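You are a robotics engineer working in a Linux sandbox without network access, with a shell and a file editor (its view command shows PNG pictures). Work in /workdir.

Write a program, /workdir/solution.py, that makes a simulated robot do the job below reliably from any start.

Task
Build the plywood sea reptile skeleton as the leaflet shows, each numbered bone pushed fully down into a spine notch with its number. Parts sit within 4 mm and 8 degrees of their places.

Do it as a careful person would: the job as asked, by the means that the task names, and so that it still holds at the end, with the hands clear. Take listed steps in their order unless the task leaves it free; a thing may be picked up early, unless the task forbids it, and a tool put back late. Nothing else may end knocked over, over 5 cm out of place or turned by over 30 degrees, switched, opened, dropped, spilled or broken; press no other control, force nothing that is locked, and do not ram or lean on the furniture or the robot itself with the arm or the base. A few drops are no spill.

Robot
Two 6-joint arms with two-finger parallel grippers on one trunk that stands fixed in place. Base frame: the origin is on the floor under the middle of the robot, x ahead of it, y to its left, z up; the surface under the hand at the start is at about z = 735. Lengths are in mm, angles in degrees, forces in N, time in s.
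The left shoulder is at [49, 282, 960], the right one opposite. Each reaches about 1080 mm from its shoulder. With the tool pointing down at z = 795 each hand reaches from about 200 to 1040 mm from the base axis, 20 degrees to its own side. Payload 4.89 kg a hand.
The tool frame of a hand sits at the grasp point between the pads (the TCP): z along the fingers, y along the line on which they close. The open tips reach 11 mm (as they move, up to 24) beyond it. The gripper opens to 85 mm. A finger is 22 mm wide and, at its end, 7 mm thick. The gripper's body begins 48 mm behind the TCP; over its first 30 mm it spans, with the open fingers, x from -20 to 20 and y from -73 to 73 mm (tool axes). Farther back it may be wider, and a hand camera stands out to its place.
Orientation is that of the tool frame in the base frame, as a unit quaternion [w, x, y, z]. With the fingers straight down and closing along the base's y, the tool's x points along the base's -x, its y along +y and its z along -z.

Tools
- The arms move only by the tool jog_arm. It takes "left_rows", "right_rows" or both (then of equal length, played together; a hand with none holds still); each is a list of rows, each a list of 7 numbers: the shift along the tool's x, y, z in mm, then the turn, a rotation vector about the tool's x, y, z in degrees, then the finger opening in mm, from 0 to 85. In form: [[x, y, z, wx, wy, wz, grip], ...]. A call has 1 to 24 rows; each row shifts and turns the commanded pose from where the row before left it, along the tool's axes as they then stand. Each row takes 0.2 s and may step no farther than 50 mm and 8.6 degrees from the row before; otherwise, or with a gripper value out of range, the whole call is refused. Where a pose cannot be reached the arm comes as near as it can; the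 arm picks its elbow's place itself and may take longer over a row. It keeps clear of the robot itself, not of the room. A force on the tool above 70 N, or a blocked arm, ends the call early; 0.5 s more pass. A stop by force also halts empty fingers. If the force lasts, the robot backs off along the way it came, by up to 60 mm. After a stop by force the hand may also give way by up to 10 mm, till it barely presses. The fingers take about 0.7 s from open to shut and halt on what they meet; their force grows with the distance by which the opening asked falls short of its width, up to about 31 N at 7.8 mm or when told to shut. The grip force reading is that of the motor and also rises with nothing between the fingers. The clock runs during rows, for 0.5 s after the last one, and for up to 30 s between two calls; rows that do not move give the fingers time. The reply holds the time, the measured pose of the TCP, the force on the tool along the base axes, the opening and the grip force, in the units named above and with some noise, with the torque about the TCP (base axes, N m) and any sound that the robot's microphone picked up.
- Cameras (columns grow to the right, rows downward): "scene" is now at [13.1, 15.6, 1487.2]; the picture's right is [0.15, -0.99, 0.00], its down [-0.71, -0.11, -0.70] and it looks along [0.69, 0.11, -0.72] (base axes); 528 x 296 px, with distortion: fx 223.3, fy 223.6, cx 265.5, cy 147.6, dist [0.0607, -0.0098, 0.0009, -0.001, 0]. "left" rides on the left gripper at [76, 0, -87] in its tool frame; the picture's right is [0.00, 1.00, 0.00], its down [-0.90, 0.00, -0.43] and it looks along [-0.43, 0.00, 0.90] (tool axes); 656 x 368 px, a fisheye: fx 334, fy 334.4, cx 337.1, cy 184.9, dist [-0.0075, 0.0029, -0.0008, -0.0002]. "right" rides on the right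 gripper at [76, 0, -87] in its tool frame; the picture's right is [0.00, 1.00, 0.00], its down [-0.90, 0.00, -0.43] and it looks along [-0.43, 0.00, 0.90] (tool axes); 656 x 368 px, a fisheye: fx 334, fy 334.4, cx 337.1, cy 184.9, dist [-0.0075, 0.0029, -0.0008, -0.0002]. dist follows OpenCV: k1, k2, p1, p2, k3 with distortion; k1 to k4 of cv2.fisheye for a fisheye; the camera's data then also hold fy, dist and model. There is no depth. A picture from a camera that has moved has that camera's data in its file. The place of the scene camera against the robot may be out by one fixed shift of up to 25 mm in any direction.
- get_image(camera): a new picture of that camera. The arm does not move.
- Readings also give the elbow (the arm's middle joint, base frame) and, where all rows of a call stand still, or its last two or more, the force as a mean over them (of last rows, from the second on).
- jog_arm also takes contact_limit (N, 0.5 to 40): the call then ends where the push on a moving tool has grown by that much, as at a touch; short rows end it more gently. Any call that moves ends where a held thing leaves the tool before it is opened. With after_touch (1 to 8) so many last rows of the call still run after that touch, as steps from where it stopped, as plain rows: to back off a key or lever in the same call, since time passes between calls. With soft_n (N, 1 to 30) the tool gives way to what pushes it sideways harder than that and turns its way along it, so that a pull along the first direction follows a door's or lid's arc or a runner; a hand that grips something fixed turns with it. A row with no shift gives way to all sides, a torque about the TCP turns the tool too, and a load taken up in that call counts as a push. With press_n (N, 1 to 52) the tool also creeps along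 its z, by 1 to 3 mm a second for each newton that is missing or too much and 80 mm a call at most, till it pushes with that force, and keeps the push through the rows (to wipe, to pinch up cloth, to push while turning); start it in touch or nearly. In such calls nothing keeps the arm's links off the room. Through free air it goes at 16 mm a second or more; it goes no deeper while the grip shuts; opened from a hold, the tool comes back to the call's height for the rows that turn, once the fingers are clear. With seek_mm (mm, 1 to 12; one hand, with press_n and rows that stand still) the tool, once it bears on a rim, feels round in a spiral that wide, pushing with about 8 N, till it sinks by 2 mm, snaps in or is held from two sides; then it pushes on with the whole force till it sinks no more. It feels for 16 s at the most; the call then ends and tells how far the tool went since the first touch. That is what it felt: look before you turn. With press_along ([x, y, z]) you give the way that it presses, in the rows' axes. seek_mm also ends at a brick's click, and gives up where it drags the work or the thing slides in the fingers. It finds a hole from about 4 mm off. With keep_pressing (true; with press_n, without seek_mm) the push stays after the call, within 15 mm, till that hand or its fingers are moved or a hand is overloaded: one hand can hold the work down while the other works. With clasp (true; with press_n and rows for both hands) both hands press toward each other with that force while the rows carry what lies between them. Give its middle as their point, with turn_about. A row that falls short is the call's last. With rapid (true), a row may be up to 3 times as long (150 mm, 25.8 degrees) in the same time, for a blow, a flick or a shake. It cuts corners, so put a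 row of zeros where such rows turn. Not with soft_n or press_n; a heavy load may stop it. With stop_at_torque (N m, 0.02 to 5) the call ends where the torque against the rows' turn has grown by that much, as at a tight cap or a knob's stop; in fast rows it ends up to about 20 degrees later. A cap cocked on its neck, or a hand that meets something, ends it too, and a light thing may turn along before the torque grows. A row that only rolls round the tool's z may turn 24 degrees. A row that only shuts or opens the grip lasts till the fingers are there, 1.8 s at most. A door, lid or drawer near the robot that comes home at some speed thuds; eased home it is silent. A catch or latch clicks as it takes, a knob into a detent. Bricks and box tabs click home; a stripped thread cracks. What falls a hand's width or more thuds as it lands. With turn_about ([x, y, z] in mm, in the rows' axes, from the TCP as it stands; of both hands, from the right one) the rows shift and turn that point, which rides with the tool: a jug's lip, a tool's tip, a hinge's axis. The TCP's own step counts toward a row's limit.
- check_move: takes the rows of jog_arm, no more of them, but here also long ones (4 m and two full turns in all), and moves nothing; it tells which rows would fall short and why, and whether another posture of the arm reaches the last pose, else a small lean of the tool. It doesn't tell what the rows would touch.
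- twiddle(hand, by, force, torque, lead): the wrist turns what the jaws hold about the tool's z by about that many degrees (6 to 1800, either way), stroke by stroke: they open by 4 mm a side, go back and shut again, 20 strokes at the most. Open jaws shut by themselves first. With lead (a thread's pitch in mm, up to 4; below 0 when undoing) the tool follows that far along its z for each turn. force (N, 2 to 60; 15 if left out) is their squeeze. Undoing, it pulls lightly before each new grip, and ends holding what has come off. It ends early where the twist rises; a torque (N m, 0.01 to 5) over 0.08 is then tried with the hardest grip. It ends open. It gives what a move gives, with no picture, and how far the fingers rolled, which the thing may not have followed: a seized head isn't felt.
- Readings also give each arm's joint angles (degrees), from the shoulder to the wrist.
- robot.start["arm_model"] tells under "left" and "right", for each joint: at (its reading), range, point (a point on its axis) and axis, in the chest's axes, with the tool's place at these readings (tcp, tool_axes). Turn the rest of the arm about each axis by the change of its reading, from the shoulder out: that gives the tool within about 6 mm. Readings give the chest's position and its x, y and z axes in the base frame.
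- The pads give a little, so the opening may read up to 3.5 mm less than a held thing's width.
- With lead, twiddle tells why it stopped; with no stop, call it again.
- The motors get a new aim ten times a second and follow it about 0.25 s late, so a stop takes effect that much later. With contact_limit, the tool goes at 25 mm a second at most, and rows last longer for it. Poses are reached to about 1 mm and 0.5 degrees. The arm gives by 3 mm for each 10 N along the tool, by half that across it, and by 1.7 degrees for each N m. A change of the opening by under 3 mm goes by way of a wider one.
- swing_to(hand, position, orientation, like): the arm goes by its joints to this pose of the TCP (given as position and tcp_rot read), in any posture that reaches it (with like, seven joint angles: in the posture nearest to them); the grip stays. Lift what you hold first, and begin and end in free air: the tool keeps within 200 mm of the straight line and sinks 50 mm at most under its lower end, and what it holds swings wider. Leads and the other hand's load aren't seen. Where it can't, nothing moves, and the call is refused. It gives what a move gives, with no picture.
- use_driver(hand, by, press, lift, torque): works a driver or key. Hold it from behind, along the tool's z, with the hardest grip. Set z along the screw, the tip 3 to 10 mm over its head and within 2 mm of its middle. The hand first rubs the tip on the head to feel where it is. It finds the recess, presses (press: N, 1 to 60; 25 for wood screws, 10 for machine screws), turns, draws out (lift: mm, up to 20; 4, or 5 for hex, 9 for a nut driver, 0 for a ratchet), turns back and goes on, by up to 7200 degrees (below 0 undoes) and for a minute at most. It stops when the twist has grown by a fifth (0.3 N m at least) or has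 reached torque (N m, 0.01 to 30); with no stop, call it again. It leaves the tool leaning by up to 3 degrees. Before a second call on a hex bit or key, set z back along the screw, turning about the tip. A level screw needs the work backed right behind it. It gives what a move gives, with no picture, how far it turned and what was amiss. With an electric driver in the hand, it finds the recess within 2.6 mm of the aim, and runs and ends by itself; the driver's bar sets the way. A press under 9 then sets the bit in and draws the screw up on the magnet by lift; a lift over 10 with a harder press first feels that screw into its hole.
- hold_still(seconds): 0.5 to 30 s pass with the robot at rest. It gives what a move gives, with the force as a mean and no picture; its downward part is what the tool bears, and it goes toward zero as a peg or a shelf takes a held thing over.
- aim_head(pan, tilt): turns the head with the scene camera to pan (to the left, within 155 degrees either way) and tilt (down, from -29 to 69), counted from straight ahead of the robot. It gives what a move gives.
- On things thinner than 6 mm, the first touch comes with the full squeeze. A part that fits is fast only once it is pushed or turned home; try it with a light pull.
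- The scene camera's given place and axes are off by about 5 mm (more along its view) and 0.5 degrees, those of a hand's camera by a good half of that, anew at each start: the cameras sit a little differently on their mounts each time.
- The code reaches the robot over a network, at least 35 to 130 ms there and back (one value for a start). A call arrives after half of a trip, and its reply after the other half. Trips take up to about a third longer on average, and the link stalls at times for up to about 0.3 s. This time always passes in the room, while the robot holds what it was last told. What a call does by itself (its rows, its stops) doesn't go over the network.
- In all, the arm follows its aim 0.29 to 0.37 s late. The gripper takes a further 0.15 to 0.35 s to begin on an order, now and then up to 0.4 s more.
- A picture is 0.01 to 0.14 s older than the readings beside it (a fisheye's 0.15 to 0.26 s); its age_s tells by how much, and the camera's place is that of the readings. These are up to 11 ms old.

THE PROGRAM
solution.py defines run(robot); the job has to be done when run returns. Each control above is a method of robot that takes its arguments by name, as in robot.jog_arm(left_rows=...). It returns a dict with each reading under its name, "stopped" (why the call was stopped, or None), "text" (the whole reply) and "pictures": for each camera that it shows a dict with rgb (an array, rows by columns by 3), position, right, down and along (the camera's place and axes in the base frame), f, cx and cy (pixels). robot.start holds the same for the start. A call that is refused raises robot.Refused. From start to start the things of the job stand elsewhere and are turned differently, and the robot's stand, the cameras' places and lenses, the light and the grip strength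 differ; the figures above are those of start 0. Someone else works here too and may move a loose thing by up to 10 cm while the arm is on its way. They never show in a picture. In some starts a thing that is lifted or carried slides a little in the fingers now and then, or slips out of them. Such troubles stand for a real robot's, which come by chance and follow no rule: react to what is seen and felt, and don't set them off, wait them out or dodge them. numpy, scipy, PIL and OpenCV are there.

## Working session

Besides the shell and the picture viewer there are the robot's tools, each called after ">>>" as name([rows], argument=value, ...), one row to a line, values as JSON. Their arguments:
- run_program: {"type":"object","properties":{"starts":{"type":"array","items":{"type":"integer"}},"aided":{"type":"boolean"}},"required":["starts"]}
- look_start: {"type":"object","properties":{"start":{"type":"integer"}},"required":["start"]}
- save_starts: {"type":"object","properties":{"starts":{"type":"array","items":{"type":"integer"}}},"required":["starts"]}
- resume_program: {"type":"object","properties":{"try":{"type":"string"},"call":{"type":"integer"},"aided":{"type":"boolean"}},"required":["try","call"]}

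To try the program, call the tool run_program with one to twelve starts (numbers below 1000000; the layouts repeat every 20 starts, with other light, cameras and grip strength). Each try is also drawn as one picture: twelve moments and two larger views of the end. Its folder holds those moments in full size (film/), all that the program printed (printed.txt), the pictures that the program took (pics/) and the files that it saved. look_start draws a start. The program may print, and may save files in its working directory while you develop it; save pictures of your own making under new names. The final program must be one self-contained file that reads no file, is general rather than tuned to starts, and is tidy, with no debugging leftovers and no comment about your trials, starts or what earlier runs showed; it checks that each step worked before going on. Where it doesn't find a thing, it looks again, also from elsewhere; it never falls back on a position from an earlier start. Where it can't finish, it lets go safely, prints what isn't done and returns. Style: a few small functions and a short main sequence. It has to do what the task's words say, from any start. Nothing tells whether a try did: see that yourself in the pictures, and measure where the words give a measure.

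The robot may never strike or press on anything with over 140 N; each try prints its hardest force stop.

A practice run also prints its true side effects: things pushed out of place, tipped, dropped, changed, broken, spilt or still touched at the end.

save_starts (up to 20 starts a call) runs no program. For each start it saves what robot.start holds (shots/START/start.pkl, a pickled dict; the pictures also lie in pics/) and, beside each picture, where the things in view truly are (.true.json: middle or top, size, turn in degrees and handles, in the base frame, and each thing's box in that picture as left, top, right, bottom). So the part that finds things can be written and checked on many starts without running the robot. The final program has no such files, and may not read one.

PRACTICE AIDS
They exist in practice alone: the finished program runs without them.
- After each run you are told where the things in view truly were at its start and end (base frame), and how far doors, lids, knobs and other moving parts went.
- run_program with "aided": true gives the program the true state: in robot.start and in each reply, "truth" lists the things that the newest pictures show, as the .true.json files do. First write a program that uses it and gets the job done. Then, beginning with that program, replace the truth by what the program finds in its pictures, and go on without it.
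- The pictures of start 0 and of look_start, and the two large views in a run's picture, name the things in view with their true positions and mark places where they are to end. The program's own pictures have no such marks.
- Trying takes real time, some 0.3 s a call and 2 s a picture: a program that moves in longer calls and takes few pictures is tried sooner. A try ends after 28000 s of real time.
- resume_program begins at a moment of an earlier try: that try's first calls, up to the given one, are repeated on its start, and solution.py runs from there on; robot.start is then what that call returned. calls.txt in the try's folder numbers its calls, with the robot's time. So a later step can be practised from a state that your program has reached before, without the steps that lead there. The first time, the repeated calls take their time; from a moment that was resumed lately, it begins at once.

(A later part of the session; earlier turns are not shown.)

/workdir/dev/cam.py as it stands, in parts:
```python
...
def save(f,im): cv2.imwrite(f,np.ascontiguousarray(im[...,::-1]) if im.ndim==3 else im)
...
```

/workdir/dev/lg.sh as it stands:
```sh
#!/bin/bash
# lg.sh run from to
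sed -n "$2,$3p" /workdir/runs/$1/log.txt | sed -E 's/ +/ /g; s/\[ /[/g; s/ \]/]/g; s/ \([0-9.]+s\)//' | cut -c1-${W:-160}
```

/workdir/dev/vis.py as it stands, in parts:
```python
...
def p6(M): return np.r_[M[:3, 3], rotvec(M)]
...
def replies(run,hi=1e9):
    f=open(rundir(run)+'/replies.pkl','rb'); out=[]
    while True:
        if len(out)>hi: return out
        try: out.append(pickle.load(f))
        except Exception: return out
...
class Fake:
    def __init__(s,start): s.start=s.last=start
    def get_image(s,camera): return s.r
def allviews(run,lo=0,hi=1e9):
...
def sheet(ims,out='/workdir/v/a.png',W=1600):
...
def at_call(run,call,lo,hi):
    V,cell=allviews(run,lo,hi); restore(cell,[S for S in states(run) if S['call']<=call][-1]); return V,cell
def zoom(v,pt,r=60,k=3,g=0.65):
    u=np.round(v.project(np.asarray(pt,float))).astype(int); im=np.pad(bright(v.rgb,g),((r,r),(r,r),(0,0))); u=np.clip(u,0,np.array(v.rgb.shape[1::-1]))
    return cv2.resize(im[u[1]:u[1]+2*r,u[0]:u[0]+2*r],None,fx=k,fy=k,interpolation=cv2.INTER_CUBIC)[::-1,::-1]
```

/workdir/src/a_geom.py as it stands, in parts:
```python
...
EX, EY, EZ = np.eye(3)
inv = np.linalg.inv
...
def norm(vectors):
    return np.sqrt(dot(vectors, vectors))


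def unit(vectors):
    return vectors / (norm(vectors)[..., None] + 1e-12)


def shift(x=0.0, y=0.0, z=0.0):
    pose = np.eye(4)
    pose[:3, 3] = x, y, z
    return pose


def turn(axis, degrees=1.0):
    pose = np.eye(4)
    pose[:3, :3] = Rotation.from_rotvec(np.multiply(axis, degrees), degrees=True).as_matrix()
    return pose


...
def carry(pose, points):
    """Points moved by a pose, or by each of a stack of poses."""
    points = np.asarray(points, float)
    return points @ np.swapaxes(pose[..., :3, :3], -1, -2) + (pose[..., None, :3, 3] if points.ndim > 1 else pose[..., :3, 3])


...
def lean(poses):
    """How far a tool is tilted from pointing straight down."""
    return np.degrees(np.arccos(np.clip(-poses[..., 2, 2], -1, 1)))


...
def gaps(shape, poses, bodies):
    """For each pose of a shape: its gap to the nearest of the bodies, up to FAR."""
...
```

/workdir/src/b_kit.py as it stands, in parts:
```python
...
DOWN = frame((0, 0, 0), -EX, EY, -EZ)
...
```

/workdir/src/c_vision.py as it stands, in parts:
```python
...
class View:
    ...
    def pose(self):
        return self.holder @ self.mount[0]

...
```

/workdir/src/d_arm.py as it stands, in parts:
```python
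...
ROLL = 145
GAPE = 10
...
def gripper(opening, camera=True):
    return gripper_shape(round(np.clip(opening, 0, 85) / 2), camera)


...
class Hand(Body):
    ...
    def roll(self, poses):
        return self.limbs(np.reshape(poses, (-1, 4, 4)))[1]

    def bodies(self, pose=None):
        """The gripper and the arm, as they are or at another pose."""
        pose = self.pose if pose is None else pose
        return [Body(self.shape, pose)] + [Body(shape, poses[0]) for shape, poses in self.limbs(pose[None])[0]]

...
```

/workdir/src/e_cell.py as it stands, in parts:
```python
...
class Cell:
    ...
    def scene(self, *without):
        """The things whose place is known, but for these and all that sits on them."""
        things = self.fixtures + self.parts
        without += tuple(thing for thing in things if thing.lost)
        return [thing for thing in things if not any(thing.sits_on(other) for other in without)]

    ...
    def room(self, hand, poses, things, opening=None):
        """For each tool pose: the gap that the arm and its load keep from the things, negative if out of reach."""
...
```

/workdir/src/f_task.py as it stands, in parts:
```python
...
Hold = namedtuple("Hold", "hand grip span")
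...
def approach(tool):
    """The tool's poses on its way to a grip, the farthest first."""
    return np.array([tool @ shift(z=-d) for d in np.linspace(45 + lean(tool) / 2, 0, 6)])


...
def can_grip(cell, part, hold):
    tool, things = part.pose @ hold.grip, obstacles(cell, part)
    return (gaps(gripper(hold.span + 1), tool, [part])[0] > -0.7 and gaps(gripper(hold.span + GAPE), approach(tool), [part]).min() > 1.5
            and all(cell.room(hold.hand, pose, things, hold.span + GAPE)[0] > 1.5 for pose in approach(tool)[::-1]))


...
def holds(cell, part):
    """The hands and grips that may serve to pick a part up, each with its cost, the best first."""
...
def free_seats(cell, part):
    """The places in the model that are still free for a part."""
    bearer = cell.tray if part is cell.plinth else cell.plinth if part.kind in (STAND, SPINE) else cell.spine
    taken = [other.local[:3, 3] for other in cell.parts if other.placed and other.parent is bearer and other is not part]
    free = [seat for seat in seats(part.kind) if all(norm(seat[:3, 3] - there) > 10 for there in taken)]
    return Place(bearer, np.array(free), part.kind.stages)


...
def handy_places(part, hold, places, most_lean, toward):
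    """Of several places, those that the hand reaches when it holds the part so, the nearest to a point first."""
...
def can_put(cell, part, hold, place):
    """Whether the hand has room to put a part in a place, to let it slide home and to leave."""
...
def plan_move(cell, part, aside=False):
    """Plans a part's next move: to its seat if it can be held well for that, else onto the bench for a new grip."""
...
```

```bash
cd /workdir; cat > dev/t32.py <<'E'
from vis import *
for s in sys.argv[1:]:
    R=replies(f'015_start{s}'); last=None
    for i,(n,kw,r) in enumerate(R):
        if n!='get_image' or i<700: continue
        T=r.get('truth') or []
        T=T if isinstance(T,list) else T['things']
        sk=[t for t in T if 'skull' in t['name']]
        if sk and sk[0]['centre']!=last and sk[0]['centre'][2]>900:
            last=sk[0]['centre']; print(s,i,{k:v for k,v in sk[0].items() if k in('centre','yaw','size','tilt')})
E
./py dev/t32.py 3 9 34 1 27 17 | awk '{c[$1]++; l[$1]=l[$1] "\n" $0} END{for(k in l) print l[k]}' | cut -c1-140 | tail -40; dev/lg.sh 015_start9 '/PLAN skull #18 try 2/' '/SET DOWN/' | grep -v "fit rib\|fit flipp\|fit tail\|fit neck"
```

```text
[746 962] PLAN skull #18 try 2 at [655.82 191.57 743.68 1.42 0.48 -133.29]
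[746 962] plan left grip [0. 0. 33. 180. 0. 0.] span 12.0 lean 1/0 out [0. 0. 16.] to spine [200. 0. 75. 0. 0. 0.]
[752 976] fit skull v1 0.78 d[0.49 0.17 0.53 0.28 0.02 -0.32]
[756 980] creep True to 0.0: off [0.63 1.76 1.41] F [-0.4, -0.6, -0.8]
[760 984] fit skull v1 0.73 d[2.02 -0.02 1.12 -0.44 -3.29 -0.57] slid [2.02 -0.02 1.12 -0.44 -3.29 -0.57]
[760 984] picked width 12.3
[760 984] put on spine at [515. 113.15 843.65 0.16 -0.18 92.1]
[768 1003] fit spine v2 0.71 d[-0.27 0.08 -0.09 0.16 0.2 -0.13] offseat [-0.3 0.36 -0.39 0.08 -0.07 -0.06]
[768 1003] fit skull v2 0.72 d[-2.43 -0.31 -1.74 -0.33 2.29 0.54] slid [-0.31 -0.31 -0.76 -0.78 -1. -0.05]
[769 1004] creep True to 17.0: off [-0.37 -0.2 16.83] F [-0.4, -0.3, 0.6]
[772 1007] creep True to 10.0: off [-1.57 -1. 10.13] F [-1.1, -1.0, -0.2]
[775 1008] fit spine v2 0.71 d[-3.63 -0.05 1.54 -0.25 1.32 0.29] offseat [-3.93 0.31 1.14 -0.16 1.25 0.23]
[775 1008] fit skull v2 0.71 d[0.05 -0.09 0.35 -0.22 0.2 0.1] slid [-0.27 -0.4 -0.41 -1. -0.8 0.05]
[775 1008] insert False aside 0 off [0.59 0.2 13.59 0.06 -0.7 0.11] watchers 2
[779 1011] fit spine v2 0.71 d[3.96 -0.05 -1.34 0.2 -1.4 -0.16] offseat [-0. 0.28 -0.29 0.04 -0.15 0.07]
[779 1011] fit skull v2 0.72 d[-0.12 0.07 -0.3 0.22 0.19 0.05] slid [-0.39 -0.33 -0.71 -0.77 -0.62 0.1]
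[780 1013] creep True to 17.0: off [0.33 0.43 16.49] F [0.3, 0.4, -0.3]
[783 1015] creep True to 10.0: off [-0.27 0.53 10.29] F [-0.5, 0.7, -1.1]
[786 1016] fit spine v2 0.71 d[-0.06 0.2 -0.12 -0.08 -0.04 -0.01] offseat [-0.06 0.48 -0.41 -0.04 -0.2 0.07]
[786 1016] fit skull v2 0.73 d[0.08 -0.18 0.14 -0.41 -0.17 0.09] slid [-0.31 -0.51 -0.57 -1.18 -0.79 0.19]
[786 1016] insert True aside 0 off [0.55 0.03 10.5 -0.43 0.07 -0.05] watchers 2
[792 1022] fit spine v2 0.68 d[0.02 0.03 0.05 0.08 0.06 0.09] offseat [-0.03 0.5 -0.36 0.03 -0.14 0.15]
[792 1022] fit skull v2 0.76 d[-1.21 -0.07 3.12 0.37 7.03 0.31] offseat [-1.21 -0.07 3.12 0.37 7.03 0.31]
[792 1022] INSPECT
[812 1047] fit plinth v6 0.69 d[0.45 -0.18 -0.12 0.05 -0.09 0.07] offseat [-0.07 -1.24 -1.31 0.03 -0.05 -0.01]
[812 1047] fit stand v6 0.66 d[-0.7 -0.09 0.57 0.01 0.46 0.19] offseat [-0.48 -0.07 0.71 0.17 0.31 -0.62]
[812 1047] fit stand v6 0.74 d[-0.23 0.06 0.62 0.06 -0.34 -0.07] offseat [-0.39 0.25 1.24 0.31 -0.25 -0.16]
[812 1047] fit spine v6 0.69 d[0. -0.13 0.06 -0.25 -0.01 -0.03] offseat [-0.03 0.37 -0.3 -0.22 -0.15 0.12]
[812 1047] fit skull v6 0.76 d[0.37 0.31 -0.14 1.53 0.08 0.3] offseat [-0.86 0.24 2.93 1.92 7.11 0.51]
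[812 1047] inspected; placed 18
[812 1047] put done
[812 1047] PLAN skull #18 try 3 at [507.06 312.18 922.08 -4.18 6.83 92.6]
[812 1047] plan left grip [0. 0. 33. 0. 180. 0.] span 12.0 lean 7/0 out [0. 0. 28.] to spine [200. 0. 75. 0. 0. 0.]
[816 1065] fit skull v1 0.79 d[-0.57 -0.24 0.71 -0.34 0.71 -0.91]
[820 1070] creep True to 0.0: off [0.2 0.66 -0.44] F [0.3, 0.2, -0.3]
[824 1073] fit skull v1 0.73 d[-0.16 -0.23 -0.27 -0.83 0.24 0.01] slid [-0.16 -0.23 -0.27 -0.83 0.24 0.01]
[824 1073] picked width 12.8
[824 1073] put on spine at [515.18 113.45 843.53 0.06 -0.22 92.23]
[830 1087] fit spine v2 0.23 d[-2.26 0.11 0.16 0.37 0.76 -0.56] offseat [-2.29 0.48 -0.14 0.16 0.62 -0.44]
[830 1087] TROUBLE in put : the spine is not where it was
[830 1087] SET DOWN skull
```

```bash
cd /workdir; for s in 3 17 1 27 34; do echo == $s; grep -A7 "insert True" runs/015_start$s/log.txt | tail -8 | grep -E "insert|fit skull" | sed -E 's/ +/ /g'; grep "fit skull v[4-9].*offseat" runs/015_start$s/log.txt | sed -E 's/ +/ /g'; done
cat > dev/t33.py <<'E'
from vis import *
ims=[]
for s,lo,hi in ((9,789,812),(3,803,829),(1,820,846)):
    V,cell=at_call(f'015_start{s}',hi,lo,hi); ks=sorted(V); print(s,ks)
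    pt=carry(cell.spine.pose,(205,0,80))
    best=sorted(ks,key=lambda k:-abs(unit(V[k].pose[:3,3]-pt)@cell.spine.pose[:3,1])/norm(V[k].pose[:3,3]-pt))[:2]
    ims+=[zoom(V[k],pt,50,4) for k in best]
sheet(ims,W=1200)
E
./py dev/t33.py
```

```text
== 3
[802 1063] insert True aside 0.4 off [ 0.57 0.15 9.46 -0.28 -0.12 -0.05] watchers 2 (0.9s)
[808 1069] fit skull v2 0.80 d[-0.75 0.31 0.68 0.66 4.23 -0.19] offseat [-0.75 0.31 0.68 0.66 4.23 -0.19] (0.2s)
[828 1097] fit skull v6 0.76 d[-0.58 0.28 0.25 -0.32 -0.72 0.63] offseat [-0.56 0.28 0.29 0.36 3.51 0.45] (0.4s)
== 17
[912 1189] insert True aside 0 off [-0.48 0.41 10.74 -0.26 0.54 -0.33] watchers 2 (1.1s)
[918 1195] fit skull v2 0.80 d[-0.81 0.08 -0.24 0.51 4.18 -0.03] offseat [-0.81 0.08 -0.24 0.51 4.18 -0.03] (0.2s)
[938 1220] fit skull v6 0.77 d[-0.52 0.17 -0.03 0.38 -0.15 0.33] offseat [-0.52 0.17 0.01 0.9 4.03 0.29] (0.2s)
== 1
[820 1041] insert True aside -0.4 off [ 0.48 -0.32 10.05 -0.4 -0.11 -0.15] watchers 2 (1.0s)
[826 1047] fit skull v2 0.80 d[-0.89 0.28 0.1 1.02 4.51 -0.32] offseat [-0.89 0.28 0.1 1.02 4.51 -0.32] (0.1s)
[845 1071] fit skull v6 0.75 d[-0.41 -0.17 -0.13 -0.27 -1.2 1.06] offseat [-0.42 -0.17 -0.11 0.78 3.3 0.74] (0.3s)
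== 27
[832 1146] insert True aside 0 off [-0.55 -0.24 10.41 -0.9 0.22 -0.1 ] watchers 2 (1.0s)
[838 1151] fit skull v2 0.68 d[-0.85 0.2 0.14 0.73 4.42 0.01] offseat [-0.85 0.2 0.14 0.73 4.42 0.01] (0.1s)
[857 1176] fit skull v6 0.76 d[-0.57 0.62 0.32 0.58 -0.93 0.6 ] offseat [-0.55 0.62 0.37 1.34 3.49 0.58] (0.4s)
== 34
[788 994] insert True aside 0.4 off [ 0.46 -0.04 10.11 -0.23 -0.17 0.26] watchers 2 (0.8s)
[794 999] fit skull v2 0.78 d[-1.31 0.38 2.98 1.6 7.64 -0.08] offseat [-1.31 0.38 2.98 1.6 7.64 -0.08] (0.1s)
[814 1024] fit skull v6 0.71 d[ 0.55 -0.05 0.32 -0.02 -0.95 1.34] offseat [-0.73 0.32 3.22 1.67 6.66 1.24] (0.3s)
9 [791, 792, 797, 800, 803, 806, 809, 812]
3 [807, 808, 813, 816, 819, 822, 825, 828]
1 [820, 825, 826, 830, 833, 836, 839, 842, 845]
```

View /workdir/v/a.png

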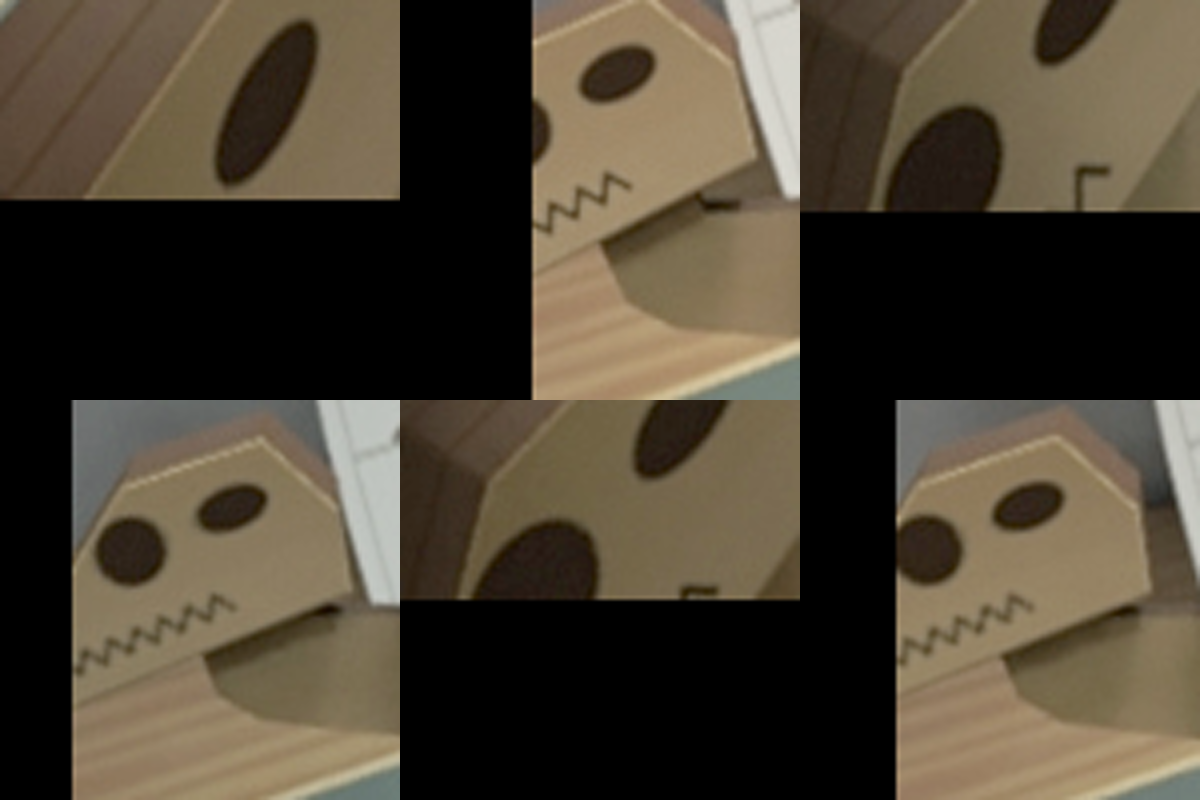

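```bash
cd /workdir
grep -A1 "PLAN skull" runs/015_start11/log.txt | grep "plan " | sed -E 's/ +/ /g' | cut -c1-170 | head -3
cat > dev/t34.py <<'E'
from vis import *
V,cell=at_call('015_start11',888,880,888)
part=cell.skull; hold,lift,place=plan_move(cell,part); h=hold.hand
print(h.side,p6(h.pose),p6(h.other.pose)); A=approach(part.pose@hold.grip)
print('roll',h.roll(A),'other',cell.room(h,A,h.other.bodies()),'scene',cell.room(h,A,cell.scene()))
for hand in cell.hands:
    g,s,c=part.kind.grips
    for k in range(2,6): print(hand.side,k,lean(part.pose@g[k]).round(),hand.roll(part.pose@g[k]).round(), can_grip(cell,part,Hold(hand,g[k],s[k])))
E
./py dev/t34.py; grep -E "PLAN rib 5|plan |located|cloud|put done" runs/015_start11/log.txt | sed -n 10,32p | sed -E 's/ +/ /g' | cut -c1-170
```

```text
[886 1229] plan left grip [ 10.5 14.68 18.53 92.79 -92.79 50.38] span 64.0 lean 33/57 out [ 0. 0. 28.] to tray [-82.42 202.42 0. 0. 0. -45. ] (0.6s)
[888 1237] plan left grip [ 10.5 14.68 18.53 92.79 -92.79 50.38] span 64.0 lean 33/57 out [ 0. 0. 28.] to tray [-82.42 202.42 0. 0. 0. -45. ] (0.9s)
[888 1237] plan left grip [ 10.5 14.68 18.53 92.79 -92.79 50.38] span 64.0 lean 33/57 out [ 0. 0. 28.] to tray [-85.5 195. 0. 0. 0. 0. ] (0.5s)
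left [ 525.    133.8   982.1  -126.7  -126.7    -2.87] [ 400.2  -519.9  1077.3    -0.18  179.66    0.36]
roll [57.25 56.75 56.26 55.77 55.29 54.82] other [-11.68 -11.25 -11.25 -11.25  -7.09  -3.75] scene [25.   25.   21.69 13.37  7.04  1.8 ]
left 2 33.0 [55.] True
left 3 33.0 [125.] True
left 4 147.0 [180.] False
left 5 147.0 [180.] False
right 2 33.0 [1.] False
right 3 33.0 [179.] False
right 4 147.0 [1.] False
right 5 147.0 [179.] False
[217 305] PLAN rib 5 #4 try 1 at [ 740.49 -260.25 795.98 0.14 0.08 89.97]
[217 305] plan right grip [ 0. 0. 38.5 127.28 127.28 0. ] span 14.0 lean 0/0 out [ 0. 0. 28.] to spine [22. 0. 26.2 0. 0. 90. ] (0.9s)
[252 345] put done (3.0s)
[252 345] PLAN rib 5 #5 try 1 at [ 615.44 -365.18 796.23 0.14 0.08 89.97]
[252 345] plan right grip [ 0. 0. 38.5 127.28 127.28 0. ] span 14.0 lean 0/0 out [ 0. 0. 28.] to spine [-22. 0. 26. 0. 0. 90.] (0.9s)
[319 436] cloud 47000 from 10 views about [566.41 -66.31 840.14] (20.2s)
[319 436] located [ 607.99 -196.68 745.94 -0.23 127.05 -127.07] (27.4s)
[319 436] PLAN rib 5 #5 try 2 at [ 607.99 -196.68 745.94 -0.23 127.05 -127.07]
[319 436] plan right grip [-37.59 -21.2 -25.21 -75.88 -57.83 -57.83] span 9.0 lean 0/0 out [ 0. 0. 48.] to tray [ -83.49 -8.49 7. -41.77 -100.84 100.84] (9.7s)
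[347 497] put done (1.4s)
[347 497] PLAN rib 5 #5 try 3 at [ 656.07 11.56 746.13 -41.98 -100.97 100.64]
[347 497] plan right grip [-37.59 -21.2 -25.21 -75.88 -57.83 -57.83] span 9.0 lean 0/0 out [ 0. 0. 16.] to tray [-87. -65. 7. -69.28 -69.28 69.28] (15.8s)
[375 539] put done (1.5s)
[375 539] PLAN rib 5 #5 try 4 at [653.06 -46.34 745.99 -68.86 -70.14 69.95]
[375 539] plan right grip [-37.59 -21.2 -25.21 -75.88 -57.83 -57.83] span 9.0 lean 0/0 out [ 0. 0. 16.] to tray [ -83.49 -8.49 7. -41.77 -100.84 100.84] (8.7s)
[440 629] cloud 88816 from 10 views about [664.76 19.68 840.14] (34.5s)
[440 629] located [654.33 -17.7 746.26 79.29 -50.7 -50.79] (43.2s)
[440 629] PLAN rib 5 #5 try 5 at [654.33 -17.7 746.26 79.29 -50.7 -50.79]
[440 629] plan right grip [-36.69 21.2 -50.01 63.79 -77.22 77.22] span 6.5 lean 0/0 out [ 0. 0. 16.] to tray [-87. -65. 7. 69.28 -69.28 -69.28] (12.0s)
[466 691] put done (1.6s)
[466 691] plan right grip [ 0. 0. 38.5 127.28 127.28 0. ] span 14.0 lean 0/0 out [ 0. 0. 28.] to spine [ 0. 0. 27. 0. 0. 90.] (1.4s)
[501 732] put done (3.1s)
[501 732] plan right grip [ 0. 0. 38.5 127.28 127.28 0. ] span 14.0 lean 0/0 out [ 0. 0. 28.] to spine [66. 0. 24.2 0. 0. 90. ] (0.8s)
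```

```bash
cd /workdir; grep -E "PLAN rib 5|plan |insert|TROUB" runs/015_start11/log.txt | grep -A6 "PLAN rib 5 #5 try [6-9]" | sed -E 's/ +/ /g' | cut -c1-190
cat > dev/t35.py <<'E'
from vis import *
from collections import Counter
V,cell=at_call('015_start11',int(sys.argv[1]),int(sys.argv[1])-5,int(sys.argv[1]))
part=cell.parts[5]; part.tries+=1; print(p6(part.pose),p6(inv(cell.tray.pose)@part.pose))
home=free_seats(cell,part); C=Counter(); t=time.time()
for cost,hold in holds(cell,part):
    pl=handy_places(part,hold,home,100,home.bearer.pose[:3,3])
    if not pl: C['noplace']+=1; continue
    key=(hold.hand.side,round(hold.span),round(lean(part.pose@hold.grip)),round(lean(pl[0].seat@hold.grip)))
    tool=part.pose@hold.grip
    a=gaps(gripper(hold.span + 1), tool, [part])[0] > -0.7; b=gaps(gripper(hold.span + GAPE), approach(tool), [part]).min() > 1.5
    C[key+(bool(a),bool(b),can_grip(cell,part,hold),any(can_put(cell,part,hold,p) for p in pl))]+=1
for k,v in sorted(C.items(),key=str):
    if k=='noplace' or k[3]<70 and k[4] and k[5]: print(k,v)
print(time.time()-t)
E
./py dev/t35.py 347 | head -60
```

```text
[888 1237] PLAN rib 5 #5 try 6 at [654.14 -45.73 746.76 69.4 -68.43 -69.43]
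[888 1237] plan right grip [ 36.49 21.2 -48.29 76.63 -56.34 56.34] span 7.0 lean 1/0 out [ 0. 0. 16.] to tray [ -87. -130. 7. 69.28 -69.28 -69.28] (10.4s)
[917 1281] PLAN rib 5 #5 try 7 at [ 652.48 -110.86 746.1 69.52 -68.88 -68.87]
[917 1281] plan right grip [ 33.81 21.5 -56.88 76.63 -56.34 56.34] span 7.0 lean 0/0 out [ 0. 0. 16.] to tray [ -83.49 8.49 7. 41.77 -100.84 -100.84] (9.9s)
[945 1319] PLAN rib 5 #5 try 8 at [ 656.81 27.76 746.33 41.68 -100.64 -100.68]
[945 1319] plan right grip [-37.59 21.2 -25.21 61.31 80.45 -80.45] span 9.0 lean 0/0 out [ 0. 0. 16.] to tray [-66.51 203.49 7. 41.77 100.84 100.84] (9.4s)
[974 1364] PLAN rib 5 #5 try 9 at [674.95 222.98 745.99 42.09 100.63 101.13]
[974 1364] plan left grip [ -0.25 18.54 35.87 110.4 110.4 -29.58] span 14.5 lean 60/30 out [ 0. 0. 16.] to spine [-22. 0. 26. -0. -0. -90.] (1.8s)
[1003 1413] insert True aside 0 off [ 0.19 0.11 17.63 0.08 0.26 -0.24] watchers 2 (1.4s)
[1009 1419] plan left grip [ 10.5 14.68 18.53 92.79 -92.79 50.38] span 64.0 lean 33/57 out [ 0. 0. 28.] to tray [-82.42 137.42 0. 0. 0. -45. ] (0.4s)
[1011 1426] TROUBLE in travel : the left hand finds no clear way
[1011 1426] plan left grip [ 10.5 14.68 18.53 92.79 -92.79 50.38] span 64.0 lean 33/57 out [ 0. 0. 28.] to tray [-82.42 137.42 0. 0. 0. -45. ] (1.1s)
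[1011 1426] TROUBLE in travel : the left hand finds no clear way
[ 656.07   11.56  746.13  -41.98 -100.97  100.64] [ -84.44   -8.26    1.79  -42.11 -101.06  100.69]
noplace 504
('left', 14, 30, 60, True, True, False, False) 1
('left', 14, 30, 60, True, True, False, True) 1
('left', 14, 45, 45, True, True, False, True) 2
('left', 14, 60, 30, True, True, False, True) 4
('left', 6, 30, 61, True, True, True, False) 2
('left', 6, 45, 46, True, True, True, False) 2
('left', 6, 60, 32, True, True, False, False) 2
('left', 7, 30, 61, True, True, False, False) 4
('left', 7, 30, 61, True, True, True, False) 4
('left', 7, 45, 46, True, True, True, False) 4
('left', 7, 45, 48, True, True, False, False) 4
('left', 7, 60, 32, True, True, False, False) 2
('left', 7, 60, 34, True, True, False, False) 2
('left', 8, 30, 61, True, True, False, False) 2
('left', 8, 45, 46, True, True, False, False) 2
('left', 8, 45, 47, True, True, False, False) 2
('left', 8, 45, 60, True, True, False, False) 1
('left', 8, 60, 32, True, True, False, False) 2
('left', 8, 60, 33, True, True, False, False) 2
('left', 8, 60, 52, True, True, False, False) 1
('left', 9, 30, 61, True, True, False, False) 5
('left', 9, 30, 61, True, True, True, False) 3
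('left', 9, 30, 65, True, True, False, False) 2
('left', 9, 30, 69, True, True, False, False) 1
('left', 9, 45, 46, True, True, False, False) 4
('left', 9, 45, 47, True, True, False, False) 4
('left', 9, 45, 53, True, True, False, False) 2
('left', 9, 45, 60, True, True, False, False) 1
('left', 9, 45, 64, True, True, False, False) 2
('left', 9, 60, 32, True, True, False, False) 4
('left', 9, 60, 33, True, True, False, False) 2
('left', 9, 60, 42, True, True, False, False) 1
('left', 9, 60, 42, True, True, True, False) 1
('right', 14, 30, 60, True, True, False, True) 1
('right', 14, 45, 45, True, True, False, True) 1
('right', 14, 60, 30, True, True, False, True) 2
('right', 6, 30, 61, True, True, True, False) 1
('right', 6, 45, 46, True, True, False, False) 1
('right', 6, 60, 32, True, True, False, False) 1
('right', 7, 30, 61, True, True, False, False) 2
('right', 7, 30, 61, True, True, True, False) 2
('right', 7, 45, 46, True, True, False, False) 2
('right', 7, 45, 48, True, True, False, False) 2
('right', 7, 60, 32, True, True, False, False) 1
('right', 7, 60, 34, True, True, False, False) 1
('right', 8, 30, 61, True, True, False, False) 1
('right', 8, 45, 46, True, True, False, False) 1
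('right', 8, 45, 47, True, True, False, False) 1
('right', 8, 45, 60, True, True, False, False) 1
('right', 8, 60, 32, True, True, False, False) 1
('right', 8, 60, 33, True, True, False, False) 1
('right', 8, 60, 52, True, True, False, False) 1
('right', 9, 30, 61, True, True, False, False) 3
('right', 9, 30, 61, True, True, True, False) 1
('right', 9, 30, 65, True, True, False, False) 2
('right', 9, 30, 69, True, True, False, False) 1
('right', 9, 45, 46, True, True, False, False) 2
('right', 9, 45, 47, True, True, False, False) 2Traceback (most recent call last):
  File "/workdir/dev/t35.py", line 14, in <module>
    if k=='noplace' or k[3]<70 and k[4] and k[5]: print(k,v)
                                                  ~~~~~^^^^^
BrokenPipeError: [Errno 32] Broken pipe
```

```bash
cd /workdir; cat > dev/t36.py <<'E'
from vis import *
V,cell=at_call('015_start11',888,880,888)
L,R=cell.hands; rng=np.random.default_rng(0)
P=np.array([shift(rng.uniform(380,800),rng.uniform(-450,0),rng.uniform(770,950))@turn(EZ,rng.uniform(0,360))@turn(EY,rng.uniform(0,45))@turn(EZ,rng.uniform(0,360))@DOWN for _ in range(600)])
P=P[L.roll(P)<ROLL]; print(len(P))
for p in [(400,520,1080),(350,650,1080),(300,700,1100),(400,750,1100),(250,800,1050),(450,850,1100),(500,700,1200),(200,750,1150)]:
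    T=shift(p[0],-p[1],p[2])@DOWN
    print(p,R.roll(T).round(),(cell.room(L,P,R.bodies(T))>10).mean().round(2))
E
./py dev/t36.py; python3 -c "
from PIL import Image
im=Image.open('/workdir/runs/015_start11/film.png'); print(im.size); w,h=im.size; im.crop((0,int(h*0.55),w,h)).resize((1200,int(1200*h*0.45/w))).save('/workdir/v/a.png')"
```

```text
287
(400, 520, 1080) [39.] 0.98
(350, 650, 1080) [60.] 0.98
(300, 700, 1100) [71.] 0.98
(400, 750, 1100) [61.] 0.98
(250, 800, 1050) [180.] 0.98
(450, 850, 1100) [61.] 0.98
(500, 700, 1200) [47.] 0.98
(200, 750, 1150) [180.] 0.98
(1280, 1000)
```

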